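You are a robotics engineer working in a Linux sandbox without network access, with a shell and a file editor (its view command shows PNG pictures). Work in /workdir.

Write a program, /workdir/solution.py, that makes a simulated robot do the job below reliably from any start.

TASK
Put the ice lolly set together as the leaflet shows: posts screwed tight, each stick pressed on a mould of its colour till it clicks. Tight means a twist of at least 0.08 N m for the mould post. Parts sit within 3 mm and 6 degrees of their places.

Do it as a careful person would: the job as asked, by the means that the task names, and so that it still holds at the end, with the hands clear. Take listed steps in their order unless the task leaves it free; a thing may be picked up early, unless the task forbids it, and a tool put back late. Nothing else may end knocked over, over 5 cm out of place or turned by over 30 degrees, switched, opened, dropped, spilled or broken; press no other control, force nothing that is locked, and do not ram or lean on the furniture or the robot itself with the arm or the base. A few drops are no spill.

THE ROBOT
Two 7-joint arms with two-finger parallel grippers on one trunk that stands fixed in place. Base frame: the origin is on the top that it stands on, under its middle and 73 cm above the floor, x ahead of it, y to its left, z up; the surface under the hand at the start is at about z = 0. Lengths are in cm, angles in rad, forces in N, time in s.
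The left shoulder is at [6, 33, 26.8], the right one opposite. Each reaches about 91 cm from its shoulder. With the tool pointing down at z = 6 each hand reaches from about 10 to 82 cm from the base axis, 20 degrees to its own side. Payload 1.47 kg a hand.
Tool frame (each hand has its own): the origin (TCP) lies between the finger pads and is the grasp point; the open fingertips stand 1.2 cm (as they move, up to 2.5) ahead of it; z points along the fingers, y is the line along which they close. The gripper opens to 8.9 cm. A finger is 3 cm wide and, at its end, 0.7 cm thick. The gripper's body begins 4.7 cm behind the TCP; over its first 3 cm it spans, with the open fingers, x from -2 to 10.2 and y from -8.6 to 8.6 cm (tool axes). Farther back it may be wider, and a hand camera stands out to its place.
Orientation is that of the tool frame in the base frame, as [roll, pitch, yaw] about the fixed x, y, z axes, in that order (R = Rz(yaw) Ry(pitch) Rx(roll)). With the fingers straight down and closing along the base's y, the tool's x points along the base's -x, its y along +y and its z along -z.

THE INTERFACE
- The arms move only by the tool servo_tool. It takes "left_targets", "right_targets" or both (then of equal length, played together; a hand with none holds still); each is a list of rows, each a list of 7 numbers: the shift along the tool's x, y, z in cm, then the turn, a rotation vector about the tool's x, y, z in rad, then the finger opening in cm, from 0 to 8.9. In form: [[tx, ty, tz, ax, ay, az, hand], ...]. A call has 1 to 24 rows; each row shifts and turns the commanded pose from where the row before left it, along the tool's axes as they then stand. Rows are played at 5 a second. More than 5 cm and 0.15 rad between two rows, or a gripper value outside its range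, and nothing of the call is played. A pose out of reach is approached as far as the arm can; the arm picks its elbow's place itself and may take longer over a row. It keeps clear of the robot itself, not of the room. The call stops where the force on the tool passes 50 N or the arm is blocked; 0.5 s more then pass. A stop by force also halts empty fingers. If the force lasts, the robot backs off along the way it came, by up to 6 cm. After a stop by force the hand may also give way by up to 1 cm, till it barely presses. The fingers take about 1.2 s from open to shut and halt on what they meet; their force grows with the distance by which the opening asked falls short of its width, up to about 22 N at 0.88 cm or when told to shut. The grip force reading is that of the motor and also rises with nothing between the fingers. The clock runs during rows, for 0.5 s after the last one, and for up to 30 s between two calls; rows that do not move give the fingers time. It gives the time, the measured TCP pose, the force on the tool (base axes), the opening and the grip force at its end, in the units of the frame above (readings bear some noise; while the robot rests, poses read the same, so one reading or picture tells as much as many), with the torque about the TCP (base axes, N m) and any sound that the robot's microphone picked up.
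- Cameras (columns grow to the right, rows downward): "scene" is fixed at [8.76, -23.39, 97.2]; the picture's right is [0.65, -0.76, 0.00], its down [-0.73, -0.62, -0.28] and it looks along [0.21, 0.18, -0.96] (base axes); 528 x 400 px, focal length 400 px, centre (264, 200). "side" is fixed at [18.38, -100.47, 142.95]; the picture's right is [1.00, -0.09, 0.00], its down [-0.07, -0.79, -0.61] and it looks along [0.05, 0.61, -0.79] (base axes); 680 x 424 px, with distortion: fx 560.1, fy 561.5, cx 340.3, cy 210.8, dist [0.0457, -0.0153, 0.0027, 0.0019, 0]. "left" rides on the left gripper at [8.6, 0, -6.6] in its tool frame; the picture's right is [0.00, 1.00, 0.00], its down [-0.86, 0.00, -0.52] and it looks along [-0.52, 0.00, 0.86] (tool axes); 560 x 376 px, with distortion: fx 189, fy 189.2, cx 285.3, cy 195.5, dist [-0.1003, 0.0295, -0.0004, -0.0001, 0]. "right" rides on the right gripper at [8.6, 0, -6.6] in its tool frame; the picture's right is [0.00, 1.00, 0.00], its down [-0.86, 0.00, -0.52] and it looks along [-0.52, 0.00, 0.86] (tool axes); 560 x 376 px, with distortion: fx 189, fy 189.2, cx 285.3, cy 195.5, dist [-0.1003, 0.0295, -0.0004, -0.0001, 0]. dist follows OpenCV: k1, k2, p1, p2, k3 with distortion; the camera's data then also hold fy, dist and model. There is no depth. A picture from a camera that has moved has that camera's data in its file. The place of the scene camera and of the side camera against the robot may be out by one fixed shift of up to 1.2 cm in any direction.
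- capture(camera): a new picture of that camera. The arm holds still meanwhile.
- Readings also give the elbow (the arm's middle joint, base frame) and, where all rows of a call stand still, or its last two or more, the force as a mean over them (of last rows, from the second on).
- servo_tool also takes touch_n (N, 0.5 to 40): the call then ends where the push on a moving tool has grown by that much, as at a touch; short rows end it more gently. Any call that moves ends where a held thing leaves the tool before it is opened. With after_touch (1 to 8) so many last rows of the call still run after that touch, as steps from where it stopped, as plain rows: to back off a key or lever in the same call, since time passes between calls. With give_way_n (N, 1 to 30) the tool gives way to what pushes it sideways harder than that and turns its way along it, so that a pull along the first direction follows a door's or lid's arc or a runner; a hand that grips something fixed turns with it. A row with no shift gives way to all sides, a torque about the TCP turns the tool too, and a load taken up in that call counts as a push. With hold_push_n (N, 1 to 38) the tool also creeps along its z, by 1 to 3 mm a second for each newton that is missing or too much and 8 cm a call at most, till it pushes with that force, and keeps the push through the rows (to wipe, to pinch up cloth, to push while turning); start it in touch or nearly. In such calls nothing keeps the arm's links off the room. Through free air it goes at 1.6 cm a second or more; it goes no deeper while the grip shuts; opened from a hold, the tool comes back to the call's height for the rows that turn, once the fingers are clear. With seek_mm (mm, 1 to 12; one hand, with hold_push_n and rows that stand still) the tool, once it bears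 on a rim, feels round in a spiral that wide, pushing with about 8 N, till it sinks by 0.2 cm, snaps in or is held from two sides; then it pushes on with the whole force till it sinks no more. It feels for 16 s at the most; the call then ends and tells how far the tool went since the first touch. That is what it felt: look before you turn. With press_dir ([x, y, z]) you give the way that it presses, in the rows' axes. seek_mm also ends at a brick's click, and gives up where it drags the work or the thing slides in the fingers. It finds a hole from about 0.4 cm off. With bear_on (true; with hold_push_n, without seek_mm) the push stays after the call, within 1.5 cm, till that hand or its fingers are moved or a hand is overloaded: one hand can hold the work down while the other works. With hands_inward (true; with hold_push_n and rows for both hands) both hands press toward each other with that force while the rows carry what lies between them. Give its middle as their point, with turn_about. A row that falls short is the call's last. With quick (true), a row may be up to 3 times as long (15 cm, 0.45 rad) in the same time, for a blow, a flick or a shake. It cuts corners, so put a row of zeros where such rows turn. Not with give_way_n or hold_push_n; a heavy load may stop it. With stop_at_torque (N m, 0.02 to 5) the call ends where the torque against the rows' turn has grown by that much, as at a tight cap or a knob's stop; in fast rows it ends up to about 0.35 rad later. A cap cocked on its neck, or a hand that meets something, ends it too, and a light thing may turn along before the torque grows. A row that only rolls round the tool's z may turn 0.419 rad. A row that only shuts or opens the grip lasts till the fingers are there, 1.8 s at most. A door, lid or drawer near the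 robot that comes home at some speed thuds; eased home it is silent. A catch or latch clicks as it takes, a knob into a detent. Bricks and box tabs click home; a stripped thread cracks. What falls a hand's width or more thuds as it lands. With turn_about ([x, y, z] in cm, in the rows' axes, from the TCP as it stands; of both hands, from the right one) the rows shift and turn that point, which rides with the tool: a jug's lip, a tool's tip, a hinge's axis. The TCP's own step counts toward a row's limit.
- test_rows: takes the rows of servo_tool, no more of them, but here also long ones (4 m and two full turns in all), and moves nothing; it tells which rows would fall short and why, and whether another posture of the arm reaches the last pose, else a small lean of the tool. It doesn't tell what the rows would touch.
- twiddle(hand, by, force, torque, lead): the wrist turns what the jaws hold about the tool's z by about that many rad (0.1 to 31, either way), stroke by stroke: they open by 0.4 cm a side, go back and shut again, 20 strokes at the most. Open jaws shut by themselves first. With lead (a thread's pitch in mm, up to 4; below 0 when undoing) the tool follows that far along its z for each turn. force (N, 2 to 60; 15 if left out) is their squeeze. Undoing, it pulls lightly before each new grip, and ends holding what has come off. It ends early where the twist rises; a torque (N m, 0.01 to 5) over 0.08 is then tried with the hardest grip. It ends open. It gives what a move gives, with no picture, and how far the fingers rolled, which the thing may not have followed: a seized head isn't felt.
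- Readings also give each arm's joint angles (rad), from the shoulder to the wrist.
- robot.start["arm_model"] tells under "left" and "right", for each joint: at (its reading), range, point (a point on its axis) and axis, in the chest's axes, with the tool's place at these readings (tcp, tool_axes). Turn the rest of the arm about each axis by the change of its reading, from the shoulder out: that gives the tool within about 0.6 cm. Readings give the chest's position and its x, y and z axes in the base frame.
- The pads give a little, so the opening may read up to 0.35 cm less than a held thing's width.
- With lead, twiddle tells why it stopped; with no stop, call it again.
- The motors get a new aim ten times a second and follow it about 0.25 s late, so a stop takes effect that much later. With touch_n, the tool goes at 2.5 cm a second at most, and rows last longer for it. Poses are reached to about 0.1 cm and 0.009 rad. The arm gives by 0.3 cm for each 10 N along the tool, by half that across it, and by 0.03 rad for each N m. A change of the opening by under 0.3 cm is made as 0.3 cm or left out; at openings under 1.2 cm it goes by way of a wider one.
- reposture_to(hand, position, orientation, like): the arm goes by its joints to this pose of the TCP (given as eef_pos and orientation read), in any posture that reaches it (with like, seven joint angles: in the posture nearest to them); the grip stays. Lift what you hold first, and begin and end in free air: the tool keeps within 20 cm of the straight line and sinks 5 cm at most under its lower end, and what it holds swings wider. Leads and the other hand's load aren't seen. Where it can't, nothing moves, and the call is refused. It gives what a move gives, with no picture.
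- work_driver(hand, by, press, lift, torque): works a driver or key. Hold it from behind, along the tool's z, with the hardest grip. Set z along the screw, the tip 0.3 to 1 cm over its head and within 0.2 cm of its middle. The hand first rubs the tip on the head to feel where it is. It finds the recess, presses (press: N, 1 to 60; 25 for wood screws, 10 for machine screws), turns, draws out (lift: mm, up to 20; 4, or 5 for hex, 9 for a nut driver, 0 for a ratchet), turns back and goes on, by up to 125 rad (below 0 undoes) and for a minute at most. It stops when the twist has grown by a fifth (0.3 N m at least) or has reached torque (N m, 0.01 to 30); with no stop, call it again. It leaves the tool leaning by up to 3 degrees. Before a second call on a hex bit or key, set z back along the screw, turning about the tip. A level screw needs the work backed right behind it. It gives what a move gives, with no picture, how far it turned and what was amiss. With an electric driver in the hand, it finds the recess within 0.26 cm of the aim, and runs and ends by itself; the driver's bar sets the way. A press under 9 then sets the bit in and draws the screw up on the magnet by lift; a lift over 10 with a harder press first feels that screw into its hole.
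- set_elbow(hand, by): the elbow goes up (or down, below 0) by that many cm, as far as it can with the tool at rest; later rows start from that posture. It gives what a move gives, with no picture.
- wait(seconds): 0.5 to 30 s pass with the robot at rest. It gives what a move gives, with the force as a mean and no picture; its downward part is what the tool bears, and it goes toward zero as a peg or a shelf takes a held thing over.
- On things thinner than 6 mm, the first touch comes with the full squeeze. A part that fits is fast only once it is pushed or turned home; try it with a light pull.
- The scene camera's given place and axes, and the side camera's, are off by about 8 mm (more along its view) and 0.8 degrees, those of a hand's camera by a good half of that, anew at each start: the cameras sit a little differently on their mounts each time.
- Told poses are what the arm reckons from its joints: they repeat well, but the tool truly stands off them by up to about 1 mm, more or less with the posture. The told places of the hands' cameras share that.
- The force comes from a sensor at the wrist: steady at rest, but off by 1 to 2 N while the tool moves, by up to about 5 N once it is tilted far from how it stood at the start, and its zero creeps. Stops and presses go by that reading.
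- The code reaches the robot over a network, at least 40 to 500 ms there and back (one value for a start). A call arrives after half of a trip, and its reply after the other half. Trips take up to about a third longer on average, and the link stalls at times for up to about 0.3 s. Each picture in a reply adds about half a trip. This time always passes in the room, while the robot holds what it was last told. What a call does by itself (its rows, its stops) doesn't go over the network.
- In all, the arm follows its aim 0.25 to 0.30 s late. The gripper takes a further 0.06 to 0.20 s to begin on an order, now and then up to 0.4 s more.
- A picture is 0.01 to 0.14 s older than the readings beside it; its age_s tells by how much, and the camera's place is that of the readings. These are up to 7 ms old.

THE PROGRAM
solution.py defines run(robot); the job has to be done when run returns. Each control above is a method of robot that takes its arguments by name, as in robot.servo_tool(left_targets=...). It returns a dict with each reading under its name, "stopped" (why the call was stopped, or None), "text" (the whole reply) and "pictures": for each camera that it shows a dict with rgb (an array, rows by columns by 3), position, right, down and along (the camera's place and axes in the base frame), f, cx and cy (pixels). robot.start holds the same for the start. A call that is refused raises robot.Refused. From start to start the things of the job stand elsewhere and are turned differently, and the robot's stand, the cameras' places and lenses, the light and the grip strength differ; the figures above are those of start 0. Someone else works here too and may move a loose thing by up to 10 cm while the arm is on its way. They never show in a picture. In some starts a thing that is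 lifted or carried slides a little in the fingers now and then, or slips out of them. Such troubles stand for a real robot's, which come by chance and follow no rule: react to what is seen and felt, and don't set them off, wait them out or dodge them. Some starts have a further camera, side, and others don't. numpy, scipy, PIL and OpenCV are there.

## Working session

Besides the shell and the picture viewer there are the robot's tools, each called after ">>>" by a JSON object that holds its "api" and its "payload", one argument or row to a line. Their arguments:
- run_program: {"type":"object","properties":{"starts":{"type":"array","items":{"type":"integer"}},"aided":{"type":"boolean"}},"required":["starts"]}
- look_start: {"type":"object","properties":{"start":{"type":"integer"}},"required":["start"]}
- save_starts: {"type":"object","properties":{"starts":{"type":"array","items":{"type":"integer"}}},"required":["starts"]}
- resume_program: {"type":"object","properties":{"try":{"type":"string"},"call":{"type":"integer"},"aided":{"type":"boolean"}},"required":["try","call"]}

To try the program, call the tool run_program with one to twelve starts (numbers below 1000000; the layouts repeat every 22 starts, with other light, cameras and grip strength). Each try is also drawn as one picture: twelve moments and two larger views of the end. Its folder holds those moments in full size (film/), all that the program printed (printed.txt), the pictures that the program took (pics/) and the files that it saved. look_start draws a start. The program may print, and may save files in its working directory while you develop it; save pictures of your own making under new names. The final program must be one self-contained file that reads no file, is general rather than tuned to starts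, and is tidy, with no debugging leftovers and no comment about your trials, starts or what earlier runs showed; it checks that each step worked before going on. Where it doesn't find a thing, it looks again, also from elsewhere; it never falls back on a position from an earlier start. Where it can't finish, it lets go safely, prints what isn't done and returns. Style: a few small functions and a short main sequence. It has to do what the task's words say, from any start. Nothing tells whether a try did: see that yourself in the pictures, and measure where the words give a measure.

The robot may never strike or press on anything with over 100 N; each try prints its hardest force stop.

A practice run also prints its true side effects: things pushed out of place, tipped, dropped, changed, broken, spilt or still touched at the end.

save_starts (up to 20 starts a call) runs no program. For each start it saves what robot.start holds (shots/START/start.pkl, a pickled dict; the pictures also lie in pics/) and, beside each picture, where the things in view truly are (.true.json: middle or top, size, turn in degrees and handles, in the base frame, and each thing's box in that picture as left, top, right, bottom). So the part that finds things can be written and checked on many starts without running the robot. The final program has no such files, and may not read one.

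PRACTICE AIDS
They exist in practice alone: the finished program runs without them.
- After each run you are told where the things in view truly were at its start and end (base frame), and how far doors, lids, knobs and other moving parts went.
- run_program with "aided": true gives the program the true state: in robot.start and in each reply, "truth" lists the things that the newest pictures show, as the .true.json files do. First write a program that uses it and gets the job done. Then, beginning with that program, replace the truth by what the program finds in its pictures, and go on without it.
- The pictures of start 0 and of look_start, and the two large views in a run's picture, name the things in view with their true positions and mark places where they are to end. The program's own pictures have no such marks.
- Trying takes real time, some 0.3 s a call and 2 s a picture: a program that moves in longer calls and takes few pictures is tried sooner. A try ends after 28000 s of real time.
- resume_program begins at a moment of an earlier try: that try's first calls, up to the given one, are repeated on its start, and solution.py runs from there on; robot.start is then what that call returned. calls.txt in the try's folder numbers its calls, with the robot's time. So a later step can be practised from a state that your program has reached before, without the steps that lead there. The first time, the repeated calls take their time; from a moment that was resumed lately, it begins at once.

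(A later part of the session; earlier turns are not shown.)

```bash
cd /workdir; ls; ls runs | tail -20; wc -l src/* dev/*; cat src/a_base*
```

```text
__pycache__
dev
old
pics
runs
shots
solution.py
src
start0
v
030_start65
031_start44
032_start44
033_start45
033_start46
033_start54
033_start55
034_start45
035_start45
036_start46
036_start54
036_start55
037_start51
037_start52
037_start56
037_start57
038_start56
039_start56
040_start56
041_start56
   274 src/a_base.py
   214 src/b_vision.py
    62 src/c_plan.py
   247 src/d_bench.py
   330 src/e_job.py
     3 dev/build.sh
    30 dev/cam0.py
    12 dev/data.py
    31 dev/droplab.py
    56 dev/e1.py
     9 dev/e10.py
    50 dev/e11.py
    19 dev/e12.py
    19 dev/e13.py
    29 dev/e2.py
    23 dev/e3.py
    67 dev/e4.py
    46 dev/e5.py
    20 dev/e6.py
     9 dev/e7.py
    15 dev/e8.py
    21 dev/e9.py
     1 dev/extra.py
    50 dev/fake.py
    14 dev/kin0.py
    59 dev/lib0.py
    14 dev/mont.py
    20 dev/probe_post.py
    24 dev/probe_press.py
     8 dev/resume.sh
   138 dev/shim.py
    19 dev/show.py
    15 dev/showp.py
     4 dev/sum.sh
     9 dev/t1.py
    12 dev/t2.py
     8 dev/t3.py
     9 dev/t4.py
     9 dev/t5.py
     8 dev/t6.py
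     8 dev/t7.py
    12 dev/tab.py
    67 dev/v1.py
    37 dev/v2.py
    10 dev/v3.py
    12 dev/v4.py
    39 dev/v5.py
    22 dev/v6.py
    20 dev/v7.py
    33 dev/v8.py
    17 dev/v9.py
    35 dev/vis.py
    24 dev/w1.py
    18 dev/w10.py
     5 dev/w11.py
    26 dev/w2.py
    16 dev/w3.py
    10 dev/w4.py
    17 dev/w5.py
    19 dev/w6.py
    17 dev/w7.py
     8 dev/w8.py
    17 dev/w9.py
    12 dev/watch.py
  2508 total
"""Puts the ice lolly set together: posts, deck, moulds, sticks.

Lengths are in cm, angles in rad, forces in N. A pose is a 4 x 4 matrix in the robot's base frame.
A part's own frame has its origin under its middle, x along its length and z up.
"""
import functools
import itertools
from collections import namedtuple

import cv2
import numpy as np
from numpy.linalg import inv, norm
from scipy.spatial.transform import Rotation

# ------------------------------------------------------------------------------------ the set

# Each part is a few convex pieces, each piece a stack of rounded rectangles:
# (height, half length, half width, corner radius).
SHAPES = {
    'base': [[(0, 11.4, 5.55, 1.0), (1.0, 11.57, 5.8, 1.15)]],
    'post': [[(0, .95, .95, .94), (6.2, .95, .95, .94)], [(6.2, .48, .48, .47), (7.4, .35, .35, .34)]],
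    'deck': [[(0, 11.4, 5.5, .05), (.4, 11.4, 5.5, .05)]],
    'mould': [[(0, 1.55, .7, .65), (6.0, 1.92, 1.1, 1.0)], [(6.0, 2.33, 1.3, 1.22), (6.3, 2.33, 1.3, 1.22)],
              [(6.3, 2.0, 1.1, .98), (8.4, 2.03, 1.12, .98)]],
    'stick': [[(0, .57, .15, .05), (5.6, .57, .15, .05)], [(5.65, 2.45, 1.33, 1.25), (6.05, 2.5, 1.38, 1.28)],
              [(6.05, .78, .39, .2), (10.2, .78, .39, .2)]],
}
# How a part is gripped: how far down it the fingertips reach, its width across and its width along.
GRIPS = {'post': (4.0, 1.9, 1.9), 'deck': (-1.0, 2.9, None), 'mould': (6.55, 2.3, 4.05), 'stick': (6.35, .8, 1.6)}
SEAT_HEIGHTS = {'post': 0.8, 'deck': 7.0, 'mould': 1.4, 'stick': 4.2}
STUD_X, THREAD_PITCH, THREAD_ANGLE = 9.9, 0.2, 18.7
# The leaflet's view from above, with x pointing to the robot's left.
SLOTS = [(colour, x, y) for colour, x in (('orange', 5.6), ('yellow', 0), ('purple', -5.6)) for y in (2.6, -2.6)]

# ------------------------------------------------------------------------------------ geometry

UP = np.array([0., 0., 1.])
DOWNWARD = np.diag([1., -1., -1., 1.])
Box = namedtuple('Box', 'pose halves rounding owner', defaults=(0, None))


class Trouble(Exception):
    """A step did not work."""


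def pose(position=(0, 0, 0), turn=(0, 0, 0)):
    matrix = np.eye(4)
    matrix[:3, :3] = cv2.Rodrigues(np.array(turn, float))[0]
    matrix[:3, 3] = position
    return matrix


def upright(position, yaw):
    return pose(position, (0, 0, yaw))


def tool_pose(position, heading, lean=(0, 0, 0)):
    """Fingers down, the camera to the side of heading, the whole then tipped by lean."""
    return pose(position, lean) @ upright((0, 0, 0), heading) @ DOWNWARD


def raised(matrix, height):
    return pose((0, 0, height)) @ matrix


def apply(matrix, points):
    return np.asarray(points) @ matrix[:3, :3].T + matrix[:3, 3]


def yaw_of(matrix):
    return np.arctan2(matrix[1, 0], matrix[0, 0])


def wrap(angle):
    return (angle + np.pi) % (2 * np.pi) - np.pi


def drift(before, after):
    """How far a part has gone between two poses, a turn of 0.15 rad counting as 1 cm."""
    step = inv(before) @ after
    return norm(step[:3, 3]) + Rotation.from_matrix(step[:3, :3]).magnitude() / 0.15


def ring(height, half_length, half_width, radius, per_corner=5):
    angles = np.concatenate([np.linspace(0, np.pi / 2, per_corner) + k * np.pi / 2 for k in range(4)])
    corners = np.repeat([[1, 1], [-1, 1], [-1, -1], [1, -1]], per_corner, axis=0)
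    flat = corners * [half_length - radius, half_width - radius] + radius * np.c_[np.cos(angles), np.sin(angles)]
    return np.c_[flat, np.full(len(flat), height)]


PIECES = {kind: [np.vstack([ring(*r) for r in piece]) for piece in shape] for kind, shape in SHAPES.items()}
# What is outlined in a picture: convex bodies (1) and holes (-1).
OUTLINES = {kind: [(piece, 1) for piece in pieces] for kind, pieces in PIECES.items()}
OUTLINES['deck'] = [(ring(.4, 11.4, 5.5, .02), 1)] + [(ring(.4, 2.05, 1.15, 1) + [x, y, 0], -1) for _, x, y in SLOTS]
OUTLINES['deck'] += [(ring(.4, .54, .54, .53) + [x, 0, 0], -1) for x in (STUD_X, -STUD_X)]


class Part:
    def __init__(self, kind, colour, where=None, rack=0.0):
        self.kind, self.colour, self.pose = kind, colour, where
        self.rack = rack                # the top of the rack that it was found in
        self.placed = kind == 'base'

    def __str__(self):
        return f'{self.colour} {self.kind}'

    @property
    def position(self):
        return self.pose[:3, 3]

    @property
    def middle(self):
        return apply(self.pose, (0, 0, SHAPES[self.kind][-1][-1][0] / 2))

    @property
    def stands(self):
        return self.pose[2, 2] > 0.9

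    def points(self):
        return apply(self.pose, np.vstack(PIECES[self.kind]))

    def boxes(self):
        spans = [(piece.min(0), piece.max(0)) for piece in PIECES[self.kind]]
        return [Box(self.pose @ pose((low + high) / 2), (high - low) / 2, 0, self) for low, high in spans]


# ------------------------------------------------------------------------------------ the arms

WRIST = 24.7        # from the wrist's axis to the TCP


def tip_reach(opening):
    """How far the fingertips stand ahead of the TCP; they swing forward as they close."""
    return np.sqrt(5.5 ** 2 - (opening / 2 - 0.9) ** 2) - 3.0


def hand_balls(opening):
    """The gripper as balls (x, y, z, radius) in the tool frame; the bulky parts have some room to spare."""
    tip, gap = tip_reach(opening), opening / 2
    finger = [(x, gap + .35, tip - .35, .35) for x in (-1.15, 0, 1.15)]
    finger += [(x, gap + .65, tip - back, .7) for x in (-.8, .8) for back in (1.6, 3, 4.2)]
    finger += [(0, gap + 1.8, tip - 5.6, 1.3), (0, 4.8 + opening / 3, -4.2 - opening / 4, 1.4),
               (0, 2.7, -5.8, 3.1), (0, 2, -9.5, 3.7), (-4.2, 1, -8.9, 2.3), (-4.2, 1, -10.2, 2.3)]
    middle = [(0, 0, -back, 5.0) for back in (14, 19, 25)] + [(8.9, 0, -7.2, 2.7), (5.5, 0, -10, 1.4)]
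    return np.vstack([finger, np.array(finger) * [1, -1, 1, 1], middle])


class Arm:
    """One arm. It keeps count of the commanded pose, aim, since all rows are steps from that."""

    def __init__(self, robot, side):
        self.robot, self.side, self.sign = robot, side, 1 if side == 'left' else -1
        self.shoulder = np.array([6, 33 * self.sign, 26.8])
        self.mount, self.white = np.zeros(6), np.full(3, 150, np.float32)
        self.load = self.held = self.source = None      # the part in the fingers, how it sits there, where it lay
        self.grasp = self.clicks = 0                    # the width of that part; how many clicks were heard
        self.read(robot.start)
        self.aim, self.opening = self.pose, min(self.width, 8.9)

    def read(self, reply):
        def value(name):
            return reply[f'{self.side}_{name}']
        self.pose = pose(value('eef_pos'), Rotation.from_euler('xyz', value('orientation')).as_rotvec())
        self.width, self.joints = value('grip_width'), value('joint angles')
        self.push, self.stopped, self.text = value('wrist_force')[2], reply['stopped'], reply['text']
        self.clicks += 'snap' in self.text

    @property
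    def holds(self):
        return self.load is not None and abs(self.width - self.grasp) < 0.4

    def polar(self, where):
        """Radius, azimuth and height about the shoulder, the wrist's roll and the tool's lean."""
        axis = np.cross(where[:3, 2], UP)
        lean = axis * np.arctan2(norm(axis), -where[2, 2]) / max(norm(axis), 1e-9)
        x, y, _ = where[:3, 3] - self.shoulder
        wrist = where[:3, 3] - WRIST * where[:3, 2] - self.shoulder
        azimuth, plane = np.arctan2(y, x), np.arctan2(wrist[1], wrist[0])
        roll = wrap(yaw_of(pose(turn=-lean) @ where) - plane) + wrap(plane - azimuth)
        return np.array([np.hypot(x, y), azimuth, where[2, 3], roll, lean[0], lean[1]])

    def from_polar(self, radius, azimuth, height, roll=0, lean_x=0, lean_y=0):
        x, y = self.shoulder[:2] + radius * np.array([np.cos(azimuth), np.sin(azimuth)])
        return tool_pose((x, y, height), azimuth + roll, (lean_x, lean_y, 0))

    def parking(self):
        return self.from_polar(38, 0.95 * self.sign, 36, np.clip(self.polar(self.aim)[3], -1.6, 1.6))

    @property
    def parked(self):
        return norm((self.parking() - self.aim)[:3, 3]) < 5

    def route(self, stops, pace=4.0):
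        """Poses a row apart: round the shoulder, the wrist turning the way that its last joint allows."""
        here, poses = self.polar(self.aim), []
        here[3] += 2 * np.pi * np.round((self.sign * (self.joints[4] + self.joints[6]) - here[3]) / (2 * np.pi))
        for stop in stops:
            step = self.polar(stop) - here
            if abs(here[3] + step[3]) > 2.75:
                step[3] = wrap(step[3])
            length = norm([step[0], step[1] * max(here[0], here[0] + step[0]), step[2]])
            count = int(max(length / pace, (abs(step[1] + step[3]) + norm(step[4:])) / 0.14)) + 1
            poses += [self.from_polar(*(here + step * (k + 1) / count)) for k in range(count)] + [stop]
            here = here + step
        return poses

    def rows(self, poses):
        steps = [inv(a) @ b for a, b in zip([self.aim] + poses, poses)]
        return [[*map(float, step[:3, 3]), *map(float, Rotation.from_matrix(step[:3, :3]).as_rotvec()),
                 float(self.opening)] for step in steps]

    def can_follow(self, stops):
        poses = self.route(stops)
        rows = self.rows(poses[::-(len(poses) // 24 + 1)][::-1])
        return 'fall short' not in self.robot.test_rows(**{self.side + '_targets': rows})['text']

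    def servo(self, poses, **options):
        self.read(self.robot.servo_tool(**{self.side + '_targets': self.rows(poses)}, **options))
        halted = self.stopped or 'out of reach' in self.text
        self.aim = self.pose if halted or 'hold_push_n' in options else poses[-1]
        if self.load and not self.holds:
            raise Trouble(f'the {self.load} has slipped')
        return halted

    def play(self, poses, **options):
        """Runs through the poses and tells whether it ended early: by a stop that the options ask for, or the reach."""
        for first in range(0, len(poses), 24):
            if self.servo(poses[first:first + 24], **options):
                if self.stopped and not (options and ' asked' in self.stopped):
                    raise Trouble(f'the {self.side} arm was halted: {self.stopped}')
                return True
        return False

    def move(self, *stops):
        for stop in stops:
            if self.play(self.route([stop])):
                self.shift_elbow(-5 if self.joints[3] > 3 else 20)      # a folded arm gets nearer with its elbow out
                self.play(self.route([stop]))
            miss = self.pose[:3, 3] - stop[:3, 3]
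            if norm(miss) > 0.6:
                self.aim = self.pose
                raise Trouble(f'the {self.side} arm fell short by {norm(miss):.1f} cm')
        self.aim = pose(0.3 * (self.pose - self.aim)[:3, 3]) @ self.aim

    def lower(self, depth, touch, step=0.5):
        """Goes straight down by depth, and tells whether it ended sooner, as at a push of touch newtons."""
        count = int(depth / step) + 1
        return self.play([raised(self.aim, -depth * (k + 1) / count) for k in range(count)], touch_n=touch)

    def seek(self):
        """Feels round for the hole whose rim the part in the fingers bears on."""
        self.servo([self.aim] * 4, hold_push_n=12, seek_mm=4, press_dir=(-self.aim[2, :3]).tolist())

    def grip(self, opening):
        self.opening = opening
        self.play([self.aim])

    def shift_elbow(self, by):
        self.read(self.robot.set_elbow(hand=self.side, by=by))
        self.aim = self.pose

    def settle(self, where):
        """Goes by the joints to this pose, in an ordinary elbow-up posture."""
        _, azimuth, _, roll, _, _ = self.polar(where)
        like = [-self.sign * azimuth, -0.3, 0, 2.0, 0, 1.3, self.sign * roll]
        self.read(self.robot.reposture_to(
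            hand=self.side, position=where[:3, 3].tolist(), like=[float(q) for q in like],
            orientation=Rotation.from_matrix(where[:3, :3]).as_euler('xyz').tolist()))
        self.aim = self.pose

    def balls(self, where=None, opening=None):
        balls = hand_balls(self.opening if opening is None else opening)
        return np.c_[apply(self.aim if where is None else where, balls[:, :3]), balls[:, 3]]
```

```bash
cd /workdir; cat src/b_vision*
```

```text
# ------------------------------------------------------------------------------------ seeing

GRID = np.stack(np.meshgrid(np.arange(-12, 70, 0.5), np.arange(-95, 65, 0.5), indexing='ij'), -1)
SPHERE = np.array([p / norm(p) for p in itertools.product((-1, 0, 1), repeat=3) if any(p)])
# How far a fit may shift and turn a part (x, y, z, roll, pitch, yaw).
RESTING = np.array([2, 2, .02, .001, .001, .3])
LOOSE = np.array([1, 1, .4, .1, .1, .3])


def ramp(value, low, high):
    return np.clip((value - low) / (high - low), 0, 1)


def likeness(rgb, colour):
    """How much each pixel looks like the colour, from 0 to 1; in rgb the deck's white is 1."""
    red, green, blue = rgb.transpose(2, 0, 1)
    total = red + green + blue + 0.1
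    rosy, warm = (red - green) / total, ((red + green) / 2 - blue) / total
    if colour == 'white':
        return 1.5 * np.minimum(rgb.min(2), 1.1)
    if colour == 'grey':
        return ramp(np.hypot(rosy, warm), 0.08, 0.03) * ramp(green - red, 0.09, 0.035) * ramp(total, 0.7, 1.1)
    if colour == 'blue':
        return ramp(-warm, 0.03, 0.13) * ramp(rosy, 0.02, -0.02)
    if colour == 'orange':
        return ramp(rosy - 0.55 * warm, 0, 0.08) * ramp(warm - 0.1 * rosy, 0, 0.06)
    if colour == 'yellow':
        return ramp(warm - 2.2 * rosy, 0, 0.14) * ramp(warm, 0.03, 0.13)
    return ramp(rosy, 0.01, 0.09) * ramp(0.8 * rosy - warm, -0.02, 0.08)


def sample(image, pixels):
    columns, rows = pixels.astype(np.float32).transpose(2, 0, 1)
    return cv2.remap(image, columns, rows, cv2.INTER_LINEAR)


class View:
    """A picture from a hand's camera. The arm keeps what is learnt of that camera's mount and colour cast."""

    def __init__(self, arm, picture, hands):
        axes = Rotation.from_matrix(np.transpose([picture['right'], picture['down'], picture['along']]))
        self.arm, self.picture, self.room = arm, picture, None
        self.told = pose(picture['position'], axes.as_rotvec())
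        self.rgb, self.maps = cv2.GaussianBlur(picture['rgb'].astype(np.float32), (0, 0), 0.7), {}
        self.light = np.log(self.rgb.sum(2) + 30)
        self.clear = np.zeros_like(self.light)
        self.clear[4:-4, 4:-4] = 1
        for ball in hands:
            surface = ball[:3] + (ball[3] + 0.15) * SPHERE
            surface = surface[apply(inv(self.eye), surface)[:, 2] > 0.5]
            if len(surface) > 13:
                cv2.fillConvexPoly(self.clear, cv2.convexHull(self.project(surface).astype(np.int32)), 0)

    @property
    def eye(self):
        return self.told @ pose(self.arm.mount[:3], self.arm.mount[3:])

    def project(self, points):
        local, lens = apply(inv(self.eye), points), self.picture
        x, y = np.clip(local[:, :2] / np.maximum(local[:, 2:], 0.01), -3, 3).T
        (k1, k2, p1, p2, k3), r2 = lens['dist'], x * x + y * y
        gain = 1 + r2 * (k1 + r2 * (k2 + r2 * k3)) + 2 * (p1 * y + p2 * x)
        return np.c_[(x * gain + p2 * r2) * lens['f'] + lens['cx'], (y * gain + p1 * r2) * lens['fy'] + lens['cy']] - 0.5

    def map(self, colour):
        key = (colour, *self.arm.white)
        if key not in self.maps:
            self.maps[key] = likeness(self.rgb / self.arm.white, colour).astype(np.float32)
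        return self.maps[key]

    def fall(self, colour, inner, outer):
        """How much more the inner pixels look like the colour than the outer ones."""
        fall = sample(self.map(colour), inner) - sample(self.map(colour), outer)
        if colour == 'grey':            # in glare a post differs from the table in brightness alone
            fall += np.minimum(2 * abs(sample(self.light, inner) - sample(self.light, outer)), 0.5)
        return fall

    def shows(self, pixels):
        return sample(self.clear, pixels[None])[0] > 0.99

    def outline(self, part):
        """The visible points of the part's outline (in its own frame), their pixels and outward normals."""
        points, ahead, signs, owners, sides = [], [], [], [], []
        for index, (corners, sign) in enumerate(OUTLINES[part.kind]):
            pixels = self.project(apply(part.pose, corners))
            loop = cv2.convexHull(pixels.astype(np.float32), returnPoints=False)[:, 0]
            loop = np.r_[loop, loop[0]]
            steps = np.diff(pixels[loop], axis=0)
            length = np.r_[0, np.cumsum(norm(steps, axis=1))]
            marks = np.linspace(0, length[-1], int(np.clip(length[-1] / 2.5, 8, 250)), endpoint=False)
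            for store, at in ((points, marks), (ahead, marks + 0.2)):
                store.append(np.transpose([np.interp(at, length, axis) for axis in corners[loop].T]))
            signs, owners = signs + [sign] * len(marks), owners + [index] * len(marks)
            sides.append((pixels[loop[:-1]], steps[:, ::-1] * [1, -1] / (norm(steps, axis=1)[:, None] + 1e-9)))
        points = np.vstack(points)
        world = apply(part.pose, points)
        pixels = self.project(world)
        along = self.project(apply(part.pose, np.vstack(ahead))) - pixels
        normals = along[:, ::-1] * [1, -1] * (signs / (norm(along, axis=1) + 1e-9))[:, None]
        keep = self.shows(pixels) & self.shows(pixels + 2 * normals) & (norm(along, axis=1) > 0)
        keep &= (world[:, 2] > part.rack) | (part.rack == 0)
        if part.kind == 'deck':         # edges whose wall is in view are unsharp
            keep &= ((self.project(world - 0.4 * part.pose[:3, 2]) - pixels) * normals).sum(1) < 0.4
        else:
            for index, (starts, outward) in enumerate(sides):
                keep &= np.equal(owners, index) | ((pixels @ outward.T - (starts * outward).sum(1)).max(1) > 0.5)
        keep[keep] = ~self.room.hides(self.eye[:3, 3], world[keep], part)
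        return points[keep], pixels[keep], normals[keep]

    def edges(self, part, reach):
        """Outline points, their normals, and the pixels up to reach away where the part's colour ends."""
        points, pixels, normals = self.outline(part)
        if not len(points):
            return points, normals, pixels
        steps, outward = np.arange(-reach - 0.5, reach + 0.6, 0.5), normals[:, None]
        line = pixels[:, None] + steps[:, None] * outward
        fall = sum(self.fall(part.colour, line - by * outward, line + by * outward) for by in (0.5, 1))
        best = np.argmax((fall * np.exp(-0.35 * (steps / reach) ** 2))[:, 1:-1], axis=1) + 1
        before, peak, after = (fall[np.arange(len(fall)), best + k] for k in (-1, 0, 1))
        offset = steps[best] + np.clip(0.25 * (before - after) / np.minimum(before + after - 2 * peak, -1e-6), -.5, .5)
        found = peak > 0.15
        return points[found], normals[found], (pixels + offset[:, None] * normals)[found]


def match(parts, views):
    """How sharply the parts' colours end along their outlines: near 0 where they are not."""
    falls = [np.zeros(15)]
    for view, part in itertools.product(views, parts):
        _, pixels, normals = view.outline(part)
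        if len(pixels):
            falls.append(view.fall(part.colour, pixels[None] - 1.8 * normals, pixels[None] + 1.8 * normals)[0])
    return np.concatenate(falls).mean()


def fit(parts, views, freedom, pivot=None, calibrate=None, reaches=(7, 4, 2.5, 2)):
    """Moves the parts as one, about pivot, till their outlines lie on the edges in the views.

    With calibrate (an arm), that arm's camera mount is fitted too. It returns the match."""
    pivot = pose(parts[0].middle) if pivot is None else pivot
    starts, mount = [inv(pivot) @ part.pose for part in parts], None if calibrate is None else calibrate.mount
    spread = np.r_[freedom, 0.5, [] if calibrate is None else [1, 1, 1, .015, .015, .015]]

    def misses(state, found):
        for part, start in zip(parts, starts):
            part.pose = pivot @ pose(state[:3], state[3:6]) @ start
        if calibrate is not None:
            calibrate.mount = mount + state[7:]
        return np.concatenate([[]] + [((view.project(apply(part.pose, points)) - pixels) * normals).sum(1) + state[6]
                                      for view, part, points, normals, pixels in found if len(points)])

    state = np.zeros(len(spread))
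    for reach in reaches:
        found = [(view, part, *view.edges(part, reach)) for view in views for part in parts]
        miss = misses(state, found)
        slope = np.transpose([misses(state + 1e-4 * nudge, found) - miss for nudge in np.eye(len(state))]) / 1e-4
        step = np.zeros(len(state))
        for scale in reach / np.array([1, 2, 3, 4, 4]):
            weighted = slope.T / (1 + ((miss + slope @ step) / scale) ** 2) ** 2
            step = -np.linalg.solve(weighted @ slope + np.diag(spread ** -2), weighted @ miss + state * spread ** -2)
        state = state + step
        misses(state, found)
    return match(parts, views)


@functools.cache
def probes(kind):
    """Points just inside a part, and points just outside it."""
    inside, outside = [], [[(x + dx, y, 0.4) for _, x, y in SLOTS for dx in (-1, 0, 1)]] if kind == 'deck' else []
    for piece in SHAPES[kind]:
        low, high = np.array(piece[0]), np.array(piece[-1])
        for level in np.linspace(high, low, int((high[0] - low[0]) / 1.5) + 1):
            for store, by in ((inside, -min(0.7, level[2])), (outside, 1.1)):
                corners = ring(level[0], *(level[1:3] + by), max(level[3] + by, 0), 2)
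                store += [corners + share * (np.roll(corners, 1, axis=0) - corners)
                          for share in np.arange(0, 1, 4 / max(4, 2 * level[1]))]
    return np.vstack(inside), np.vstack(outside)


def spots(like, views, allowed, count):
    """Where the views, laid over one another, look most like a part that rests like this one: scored guesses."""
    margin = 28

    @functools.cache
    def layer(height):
        points = np.c_[GRID.reshape(-1, 2), np.full(GRID.size // 2, height)]
        total, weight = 0, 0.3
        for view in views:
            pixels = view.project(points).reshape(GRID.shape)
            seen = sample(view.clear, pixels)
            total, weight = total + seen * sample(view.map(like.colour), pixels), weight + seen
        return np.pad(total / weight, margin)

    turns = np.arange(0, np.pi, np.pi / 36) if like.kind in ('base', 'deck') else np.arange(0, np.pi, np.pi / 12)
    poses = [upright((0, 0, 0), turn) @ like.pose for turn in turns]
    scores = np.zeros((len(poses), *GRID.shape[:2]), np.float32)
    for score, where in zip(scores, poses):
        for points, sign in zip(probes(like.kind), (1, -1)):
            points = apply(where, points)
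            points = points[points[:, 2] >= like.rack + 0.2 * (like.rack > 0)]
            for x, y, z in np.round(points * [2, 2, 1] + [margin, margin, 0]).astype(int):
                score += layer(z)[x:x + score.shape[0], y:y + score.shape[1]] * (sign / len(points))
    best = np.where(allowed, scores.max(0), -1)
    for _ in range(count):
        cell = np.unravel_index(best.argmax(), best.shape)
        where = pose((*GRID[cell], 0)) @ poses[scores[:, cell[0], cell[1]].argmax()]
        yield best[cell], Part(like.kind, like.colour, where, like.rack)
        best[norm(GRID - GRID[cell], axis=2) < 3] = -1


def nearest(views, part, count=5):
    """The closest views that have the part in them."""
    showing = [view for view in views if view.shows(view.project(part.middle[None]))[0]]
    return sorted(showing, key=lambda view: norm(view.eye[:3, 3] - part.middle))[:count]
```

```bash
cd /workdir; cat src/c_plan* src/d_bench*
```

```text
# ------------------------------------------------------------------------------------ planning

FIXTURES = [Box(pose((0, 0, -50)), (300, 300, 50)),                                       # the table
            Box(pose((1, 0, 5.2)), (8.2, 3.5, 5.2)), Box(pose((-1, 0, 20)), (3, 3, 20))]  # the trunk
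# The ways to vary a grip: a tilt of the tool in the plane of the pads, or a shift across the fingers.
VARIANTS = [(0, 0), (0, 0.8), (0, -0.8), *((way * tilt, 0) for tilt in np.radians([10, 20, 32, 45, 58, 75, 90])
                                           for way in (1, -1))]


class Room:
    """Boxes that a hand has to keep clear of and that a camera cannot see through."""

    def __init__(self, boxes):
        frames, self.owners = inv([box.pose for box in boxes]), [box.owner for box in boxes]
        self.turns, self.shifts = frames[:, :3, :3].transpose(0, 2, 1), frames[:, None, :3, 3]
        self.halves = np.array([box.halves for box in boxes])[:, None]
        self.rounding = np.array([box.rounding for box in boxes])[:, None]

    def gap(self, balls):
        outside = np.maximum(np.abs(balls[:, :3] @ self.turns + self.shifts) - self.halves, 0)
        return (norm(outside, axis=2) - self.rounding - balls[:, 3]).min()

    def hides(self, eye, points, part):
        """Which of the part's points lie behind something else, as seen from eye."""
        start = eye[None] @ self.turns + self.shifts
        way = (points - eye) @ self.turns + 1e-9
        middle, half = -start / way, (self.halves + self.rounding[..., None] * 0.9) / np.abs(way)
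        enter, leave = (middle - half).max(2), (middle + half).min(2)
        others = [owner is not part for owner in self.owners]
        return ((0 < enter) & (enter < np.minimum(leave, 0.995)))[others].any(0)


def grasps(part):
    """Tool poses that would grip the part, each with the width between the pads and a cost."""
    lowest, across, along = GRIPS[part.kind]
    floor = part.points()[:, 2].min() if not part.stands else 0
    turns = np.arange(12 if part.kind == 'post' else 4)
    straight = part.kind == 'deck' or (part.kind == 'post' and part.stands)
    for turn, (pitch, shift) in itertools.product(turns, VARIANTS[:1] if straight else VARIANTS):
        width = along if turn % 2 else across
        if width is None:
            continue
        height, tip = lowest + 1.5 * (np.cos(pitch) + abs(np.sin(pitch))), tip_reach(width)
        tool = part.pose @ tool_pose((0, 0, height), 2 * np.pi * turn / len(turns))
        tool = tool @ pose(turn=(0, pitch, 0)) @ pose((shift, 0, 1.5 - tip))
        if tool[2, 2] < -0.5 and abs(tool[2, 1]) < 0.3:
            corner = apply(tool, [(x, y, tip) for x in (-1.5, 1.5) for y in (-width / 2, width / 2)])[:, 2].min()
            lean = np.arccos(min(-tool[2, 2], 1))
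            yield raised(tool, max(0, floor + 0.15 - corner)), width, 2 * lean + abs(shift) + 0.5 * (width != across)


def strain(arm, tool, opening, room):
    """The cost of a tool pose: small where there is room and the joints are far from their ends."""
    wrist = tool[:3, 3] - WRIST * tool[:3, 2] - arm.shoulder
    stretch, fold = norm(wrist + 6 * UP), np.hypot(max(norm(wrist[:2]) - 7.6, 0), wrist[2])
    if tool[2, 2] > -0.5 or stretch > 70.5 or fold < 10.5 or norm(wrist[:2]) < 13.5:
        return np.inf
    gap, to_other_shoulder = room.gap(arm.balls(tool, opening)), norm(tool[:2, 3] - arm.shoulder[:2] * [1, -1])
    excess = [0.4 - gap, stretch - 65, 13.5 - fold, abs(arm.polar(tool)[3]) - 2.4, 28 - to_other_shoulder]
    return np.maximum(excess, 0) @ [2, 0.3, 0.5, 3, 0.3] if gap > 0.05 else np.inf



# ------------------------------------------------------------------------------------ finding the parts

def lying(height, tilt, half_length):
    """The rests of a part on its side, its top to either end."""
    rest = pose((0, half_length, height), (np.pi / 2 + tilt, 0, 0))
    return [(rest, 0), (upright((0, 0, 0), np.pi) @ rest, 0)]


# The ways in which a loose part may rest, each with the top of the rack that it then stands in.
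RESTS = {'deck': [(pose((0, 0, 2)), 0), (pose(), 0)], 'post': [(pose(), 0), *lying(.95, 0, 3.7)],
         'mould': [(pose((0, 0, .6)), 3.0), (pose(), 0), *lying(.7, -.1, 4.2)],
         'stick': [(pose((0, 0, .8)), 5.8), *lying(2.75, .23, 5.0)]}
# How far above its seat a part may stick that is let go of there.
CAUGHT = {'post': [0.4], 'deck': [0], 'mould': [0], 'stick': [0, 1.1, 2.2, 3.3]}
SEEN = 0.3      # the least match of a part that is really there


def screen(views, parts):
    """Tells the views which parts may hide others."""
    room = Room(FIXTURES[1:] + [box for part in parts for box in part.boxes()])
    for view in views:
        view.room = room


class Bench:
    """What is known of the table, and how the arms get about over it."""

    def __init__(self, robot):
        self.robot = robot
        self.arms = self.left, self.right = Arm(robot, 'left'), Arm(robot, 'right')
        self.base, self.deck = Part('base', 'blue'), Part('deck', 'white')
        self.parts = [self.base, self.deck, *(Part(kind, colour) for kind in ('mould', 'stick') for colour, _, _ in SLOTS),
                      Part('post', 'grey'), Part('post', 'grey')]
        self.centre, self.furniture, self.neighbour = None, [], []
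        self.sights = []            # the views of the set since it was last touched
        self.pending = None         # the part last taken up and the seat that it was meant for
        self.surveyed = self.steadying = False

    def other(self, arm):
        return self.right if arm is self.left else self.left

    def built(self):
        return [part for part in self.parts if part.placed]

    def loose(self, kind):
        return [part for part in self.parts if part.kind == kind and not part.placed]

    def seats(self, part):
        """The part's free places, turned in each way that it may sit there, in the base's frame."""
        places = {'post': [(STUD_X, 0), (-STUD_X, 0)], 'deck': [(0, 0)]}.get(part.kind)
        places = places or [(x, y) for colour, x, y in SLOTS if colour == part.colour]
        taken = [apply(inv(self.base.pose), p.position)[:2] for p in self.built() if p.kind == part.kind]
        turns = 6 if part.kind == 'post' else 2
        return [upright((*place, SEAT_HEIGHTS[part.kind]), 2 * np.pi * turn / turns)
                for place in places if all(norm(other - place) > 2 for other in taken) for turn in range(turns)]

    def found(self):
        return [part for part in self.parts if part.pose is not None]

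    def obstacles(self, arm, without=(), own_column=True):
        other = self.other(arm)
        boxes = FIXTURES + self.furniture + self.neighbour
        boxes += [box for part in self.found() if part not in without for box in part.boxes()]
        boxes.append(Box(pose(other.shoulder * [1, 1, .5]), (0, 0, 16), 4.8))
        if own_column:
            boxes.append(Box(pose(arm.shoulder * [1, 1, .5]), (0, 0, 16), 7))
        if self.steadying and arm is self.right:
            boxes += [Box(pose(ball[:3]), (0, 0, 0), ball[3] - 0.3) for ball in other.balls()]
        return boxes

    def room(self, arm, *without, own_column=True):
        return Room(self.obstacles(arm, without, own_column))

    def clearings(self, part):
        """The emptiest spots of the table."""
        room, spots = Room(self.obstacles(self.right, [part])[1:]), []
        cells = [self.centre * [1, 1, 0] + (x, y, 0) for x in range(-24, 7, 2) for y in range(-26, 27, 2)]
        for gap, *cell in sorted(((room.gap(np.array([[*cell, 0]])), *cell) for cell in cells), reverse=True):
            if gap > 4.5 and all(norm(np.subtract(cell, spot)) > 7 for spot in spots):
                spots.append(cell)
        return spots[:4]

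    def travel(self, arm, goal):
        """Goes up, across and down to the goal, as low as leaves room for the hand and its load."""
        room, tried = self.room(arm, arm.load, own_column=False), []
        cargo = np.zeros((0, 3)) if arm.load is None else apply(arm.held, np.vstack(PIECES[arm.load.kind]))
        for height in np.arange(min(arm.aim[2, 3], goal[2, 3], 39), 40, 1.5):
            ends = [raised(end, max(0, height - end[2, 3])) for end in (arm.aim, goal)]
            way = arm.route(ends, 2.5)[len(arm.route(ends[:1], 2.5)) - 1:]
            gap = min(room.gap(np.vstack([arm.balls(p), np.c_[apply(p, cargo), np.zeros(len(cargo))]])) for p in way)
            tried.append((min(gap, 0.9) - 0.005 * height, ends))
            if gap > 0.9:
                break
        stops = [arm.aim, *max(tried, key=lambda entry: entry[0])[1], goal]
        arm.move(*[b for a, b in zip(stops, stops[1:]) if not np.allclose(a, b)] or [goal])

    def park(self, arm):
        if not arm.parked:
            self.travel(arm, arm.parking())
        if abs(arm.joints[2]) > 0.3:
            arm.settle(arm.parking())

    def make_way(self, arm):
        if not self.steadying:
            self.park(self.other(arm))

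    def look(self, arm, where=None):
        if where is not None:
            self.travel(arm, where)
        if arm.load:
            arm.load.pose = arm.pose @ arm.held
        hands = arm.balls(arm.pose, min(arm.width, 8.9))[:-2]
        if self.steadying:
            hands = np.vstack([hands, self.other(arm).balls()])
        view = View(arm, self.robot.capture(camera=arm.side)['pictures'][arm.side], hands)
        screen([view], self.found())
        return view

    def survey(self):
        """Looks the table over and finds all parts; from the second time on, it looks from more places."""
        views, stations = [], [(33, 38), (23, 30), (42, 30)] if self.surveyed else [(33, 38)]
        self.surveyed = True
        for arm, ys in ((self.left, (22, 2)), (self.right, (-48, -22))):
            self.make_way(arm)
            arm.opening = 8.9
            views += [self.look(arm, tool_pose((x, y, z), 0)) for y in ys for x, z in stations]
        if self.centre is None:
            views += self.calibrate(views)
        self.find_all(views)

    def calibrate(self, views):
        """Finds the deck, and learns each camera's mount and colour cast from close views of it."""
        for arm in self.arms:
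            arm.mount = np.zeros(6)
            arm.white[:] = 1.6 * np.median([np.median(view.rgb[:200]) for view in views if view.arm is arm])
        deck, close = self.deck, []
        by_arm = {arm: [view for view in views if view.arm is arm] for arm in self.arms}
        guesses = [guess for _, guess in spots(Part('deck', 'white', *RESTS['deck'][0]), views, True, 5)]
        deck.pose = max(guesses, key=lambda guess: sum(fit([guess], own, RESTING) for own in by_arm.values())).pose
        leaflet = pose(deck.position * [1, 1, 0] + [7.5, 0, 0], (0, 0.66, 0)) @ pose((5, 0, 17))
        rest = [Box(deck.pose @ pose((x, 0, -1)), (1, 5, 1)) for x in (-7.8, 7.8)]
        self.furniture = [Box(leaflet, (5, 24, 17)), *rest, Box(deck.pose @ pose((0, 0, -1.7)), (7.8, .6, .3))]
        for arm in self.arms[::-1]:
            self.make_way(arm)
            fit([deck], by_arm[arm], RESTING)
            own = [self.look(arm, where) for where in self.round_deck(arm)]
            if fit([deck], own, RESTING * [1, 1, .1, 1, 1, 1], calibrate=arm, reaches=(14, 9, 6, 3, 2, 2)) < 0.45:
                raise Trouble('the deck is not found')
            line = apply(deck.pose, [(x, 0, 0.4) for x in np.linspace(-8, 8, 30)])
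            arm.white = np.median(np.vstack([sample(view.rgb, view.project(line)[None])[0] for view in own]), 0)
            close += own
        self.centre = deck.position
        return close

    def round_deck(self, arm):
        azimuth = arm.polar(self.deck.pose @ DOWNWARD)[1]
        for roll, side, height in ((-1.6, 0, 15), (0, 4, 17), (1.6, 0, 15), (0.4, -6, 13)):
            spot = apply(upright(self.deck.position, azimuth + roll), (-3, side, height))
            radius, *rest = arm.polar(tool_pose(spot, azimuth + roll))
            yield arm.from_polar(min(radius, 66), *rest)

    def find_all(self, views):
        known = self.find_set(views)
        for _, group in itertools.groupby([part for part in self.parts if not part.placed], str):
            group = list(group)
            screen(views, known)
            self.find(group, views, known)
            known += group
        for kind in ('mould', 'stick'):
            self.note_rack([part for part in self.loose(kind) if part.rack])
        if not self.neighbour:      # someone else's things stand to the left of the moulds
            edge = max(part.position[1] for part in self.loose('mould')) + 14
            self.neighbour = [Box(pose((40, edge + 30, 10)), (40, 30, 10))]
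        self.sights = []

    def vacant(self, known, depth):
        """The cells of the grid that are in front of the leaflet and not taken by a known part."""
        allowed = (abs(GRID[..., 1] - self.centre[1]) < 50) & (GRID[..., 0] < self.centre[0] + depth)
        for part in known:
            if part is not self.base:
                local = (GRID - part.middle[:2]) @ part.pose[:2, :2] if part is self.deck else GRID - part.middle[:2]
                allowed &= (abs(local) > ((12, 6) if part is self.deck else 2.2)).any(2)
        return allowed

    def guesses(self, group, views, known):
        """Where these like parts may be: as before, or anywhere; after a mishap also on their side or in a seat."""
        kind, colour = group[0].kind, group[0].colour
        yield from ((0.6, Part(kind, colour, part.pose, part.rack)) for part in group if part.pose is not None)
        for rest in RESTS[kind] if self.pending else RESTS[kind][:1]:
            like = Part(kind, colour, *rest)
            yield from spots(like, views, self.vacant(known, 14 if kind == 'post' and like.stands else 5), 4)
        if self.pending and self.pending[0] in group:
            yield from ((0.6, Part(kind, colour, raised(self.base.pose @ self.pending[1], by))) for by in CAUGHT[kind])

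    def find(self, group, views, known):
        ranked = []
        for score, guess in self.guesses(group, views, known):
            quality = fit([guess], nearest(views, guess), RESTING if guess.stands else LOOSE, reaches=(5, 3, 2))
            ranked += [(score + quality, guess)] if quality > SEEN else []
        for part in group:
            if not ranked:
                raise Trouble(f'a {part} is not found')
            best = max(ranked, key=lambda entry: entry[0])[1]
            part.pose, part.rack = best.pose, best.rack
            ranked = [entry for entry in ranked if norm((entry[1].middle - best.middle)[:2]) > 3.5]

    def note_rack(self, parts):
        """Parts in one rack are turned alike; the rack round each of them is in the way from now on."""
        yaw = np.angle(sum(np.exp(2j * yaw_of(part.pose)) for part in parts)) / 2
        for part in parts:
            part.pose = upright(part.position, yaw)
            self.furniture.append(Box(upright((*part.position[:2], part.rack / 2), yaw), (3.4, 2.4, part.rack / 2)))

    def find_set(self, views):
        """Finds what is built so far, which may have been moved as a whole, and returns its parts."""
        built, top = self.built(), self.deck if self.deck.placed else self.base
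        rest = pose((0, 0, SEAT_HEIGHTS['deck'] if self.deck.placed else 0))
        facing, ranked = np.pi / 2 if top.pose is None else yaw_of(top.pose), []

        def put(where):
            for part in built:
                part.pose = part.pose if part is top else where @ inv(top.pose) @ part.pose
            top.pose = where
            screen(views, built)

        for score, guess in spots(Part(top.kind, top.colour, rest), views, self.vacant([], 6.5), 2):
            put(upright(guess.position, facing + wrap(2 * (yaw_of(guess.pose) - facing)) / 2))
            quality = fit(built, nearest(views, top) or views, RESTING)
            ranked.append((score + quality, quality, top.pose))
        _, quality, where = max(ranked, key=lambda entry: entry[0])
        put(where)
        if quality < SEEN:
            raise Trouble(f'the {top} is not found')
        return built

    def track(self, view):
        """Follows what is built so far in a new view, and tells whether it has stayed put."""
        built, before = self.built(), self.base.pose
        if fit(built, [view], RESTING, reaches=(12, 7, 4, 2.5, 2)) < 0.42:
            self.find_set([view])
        screen([view], self.found())
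        stayed = drift(before, self.base.pose) < 0.7
        self.sights = [view] + (self.sights[:2] if stayed else [])
        fit(built, self.sights, RESTING, reaches=(3, 2))
        return stayed
```

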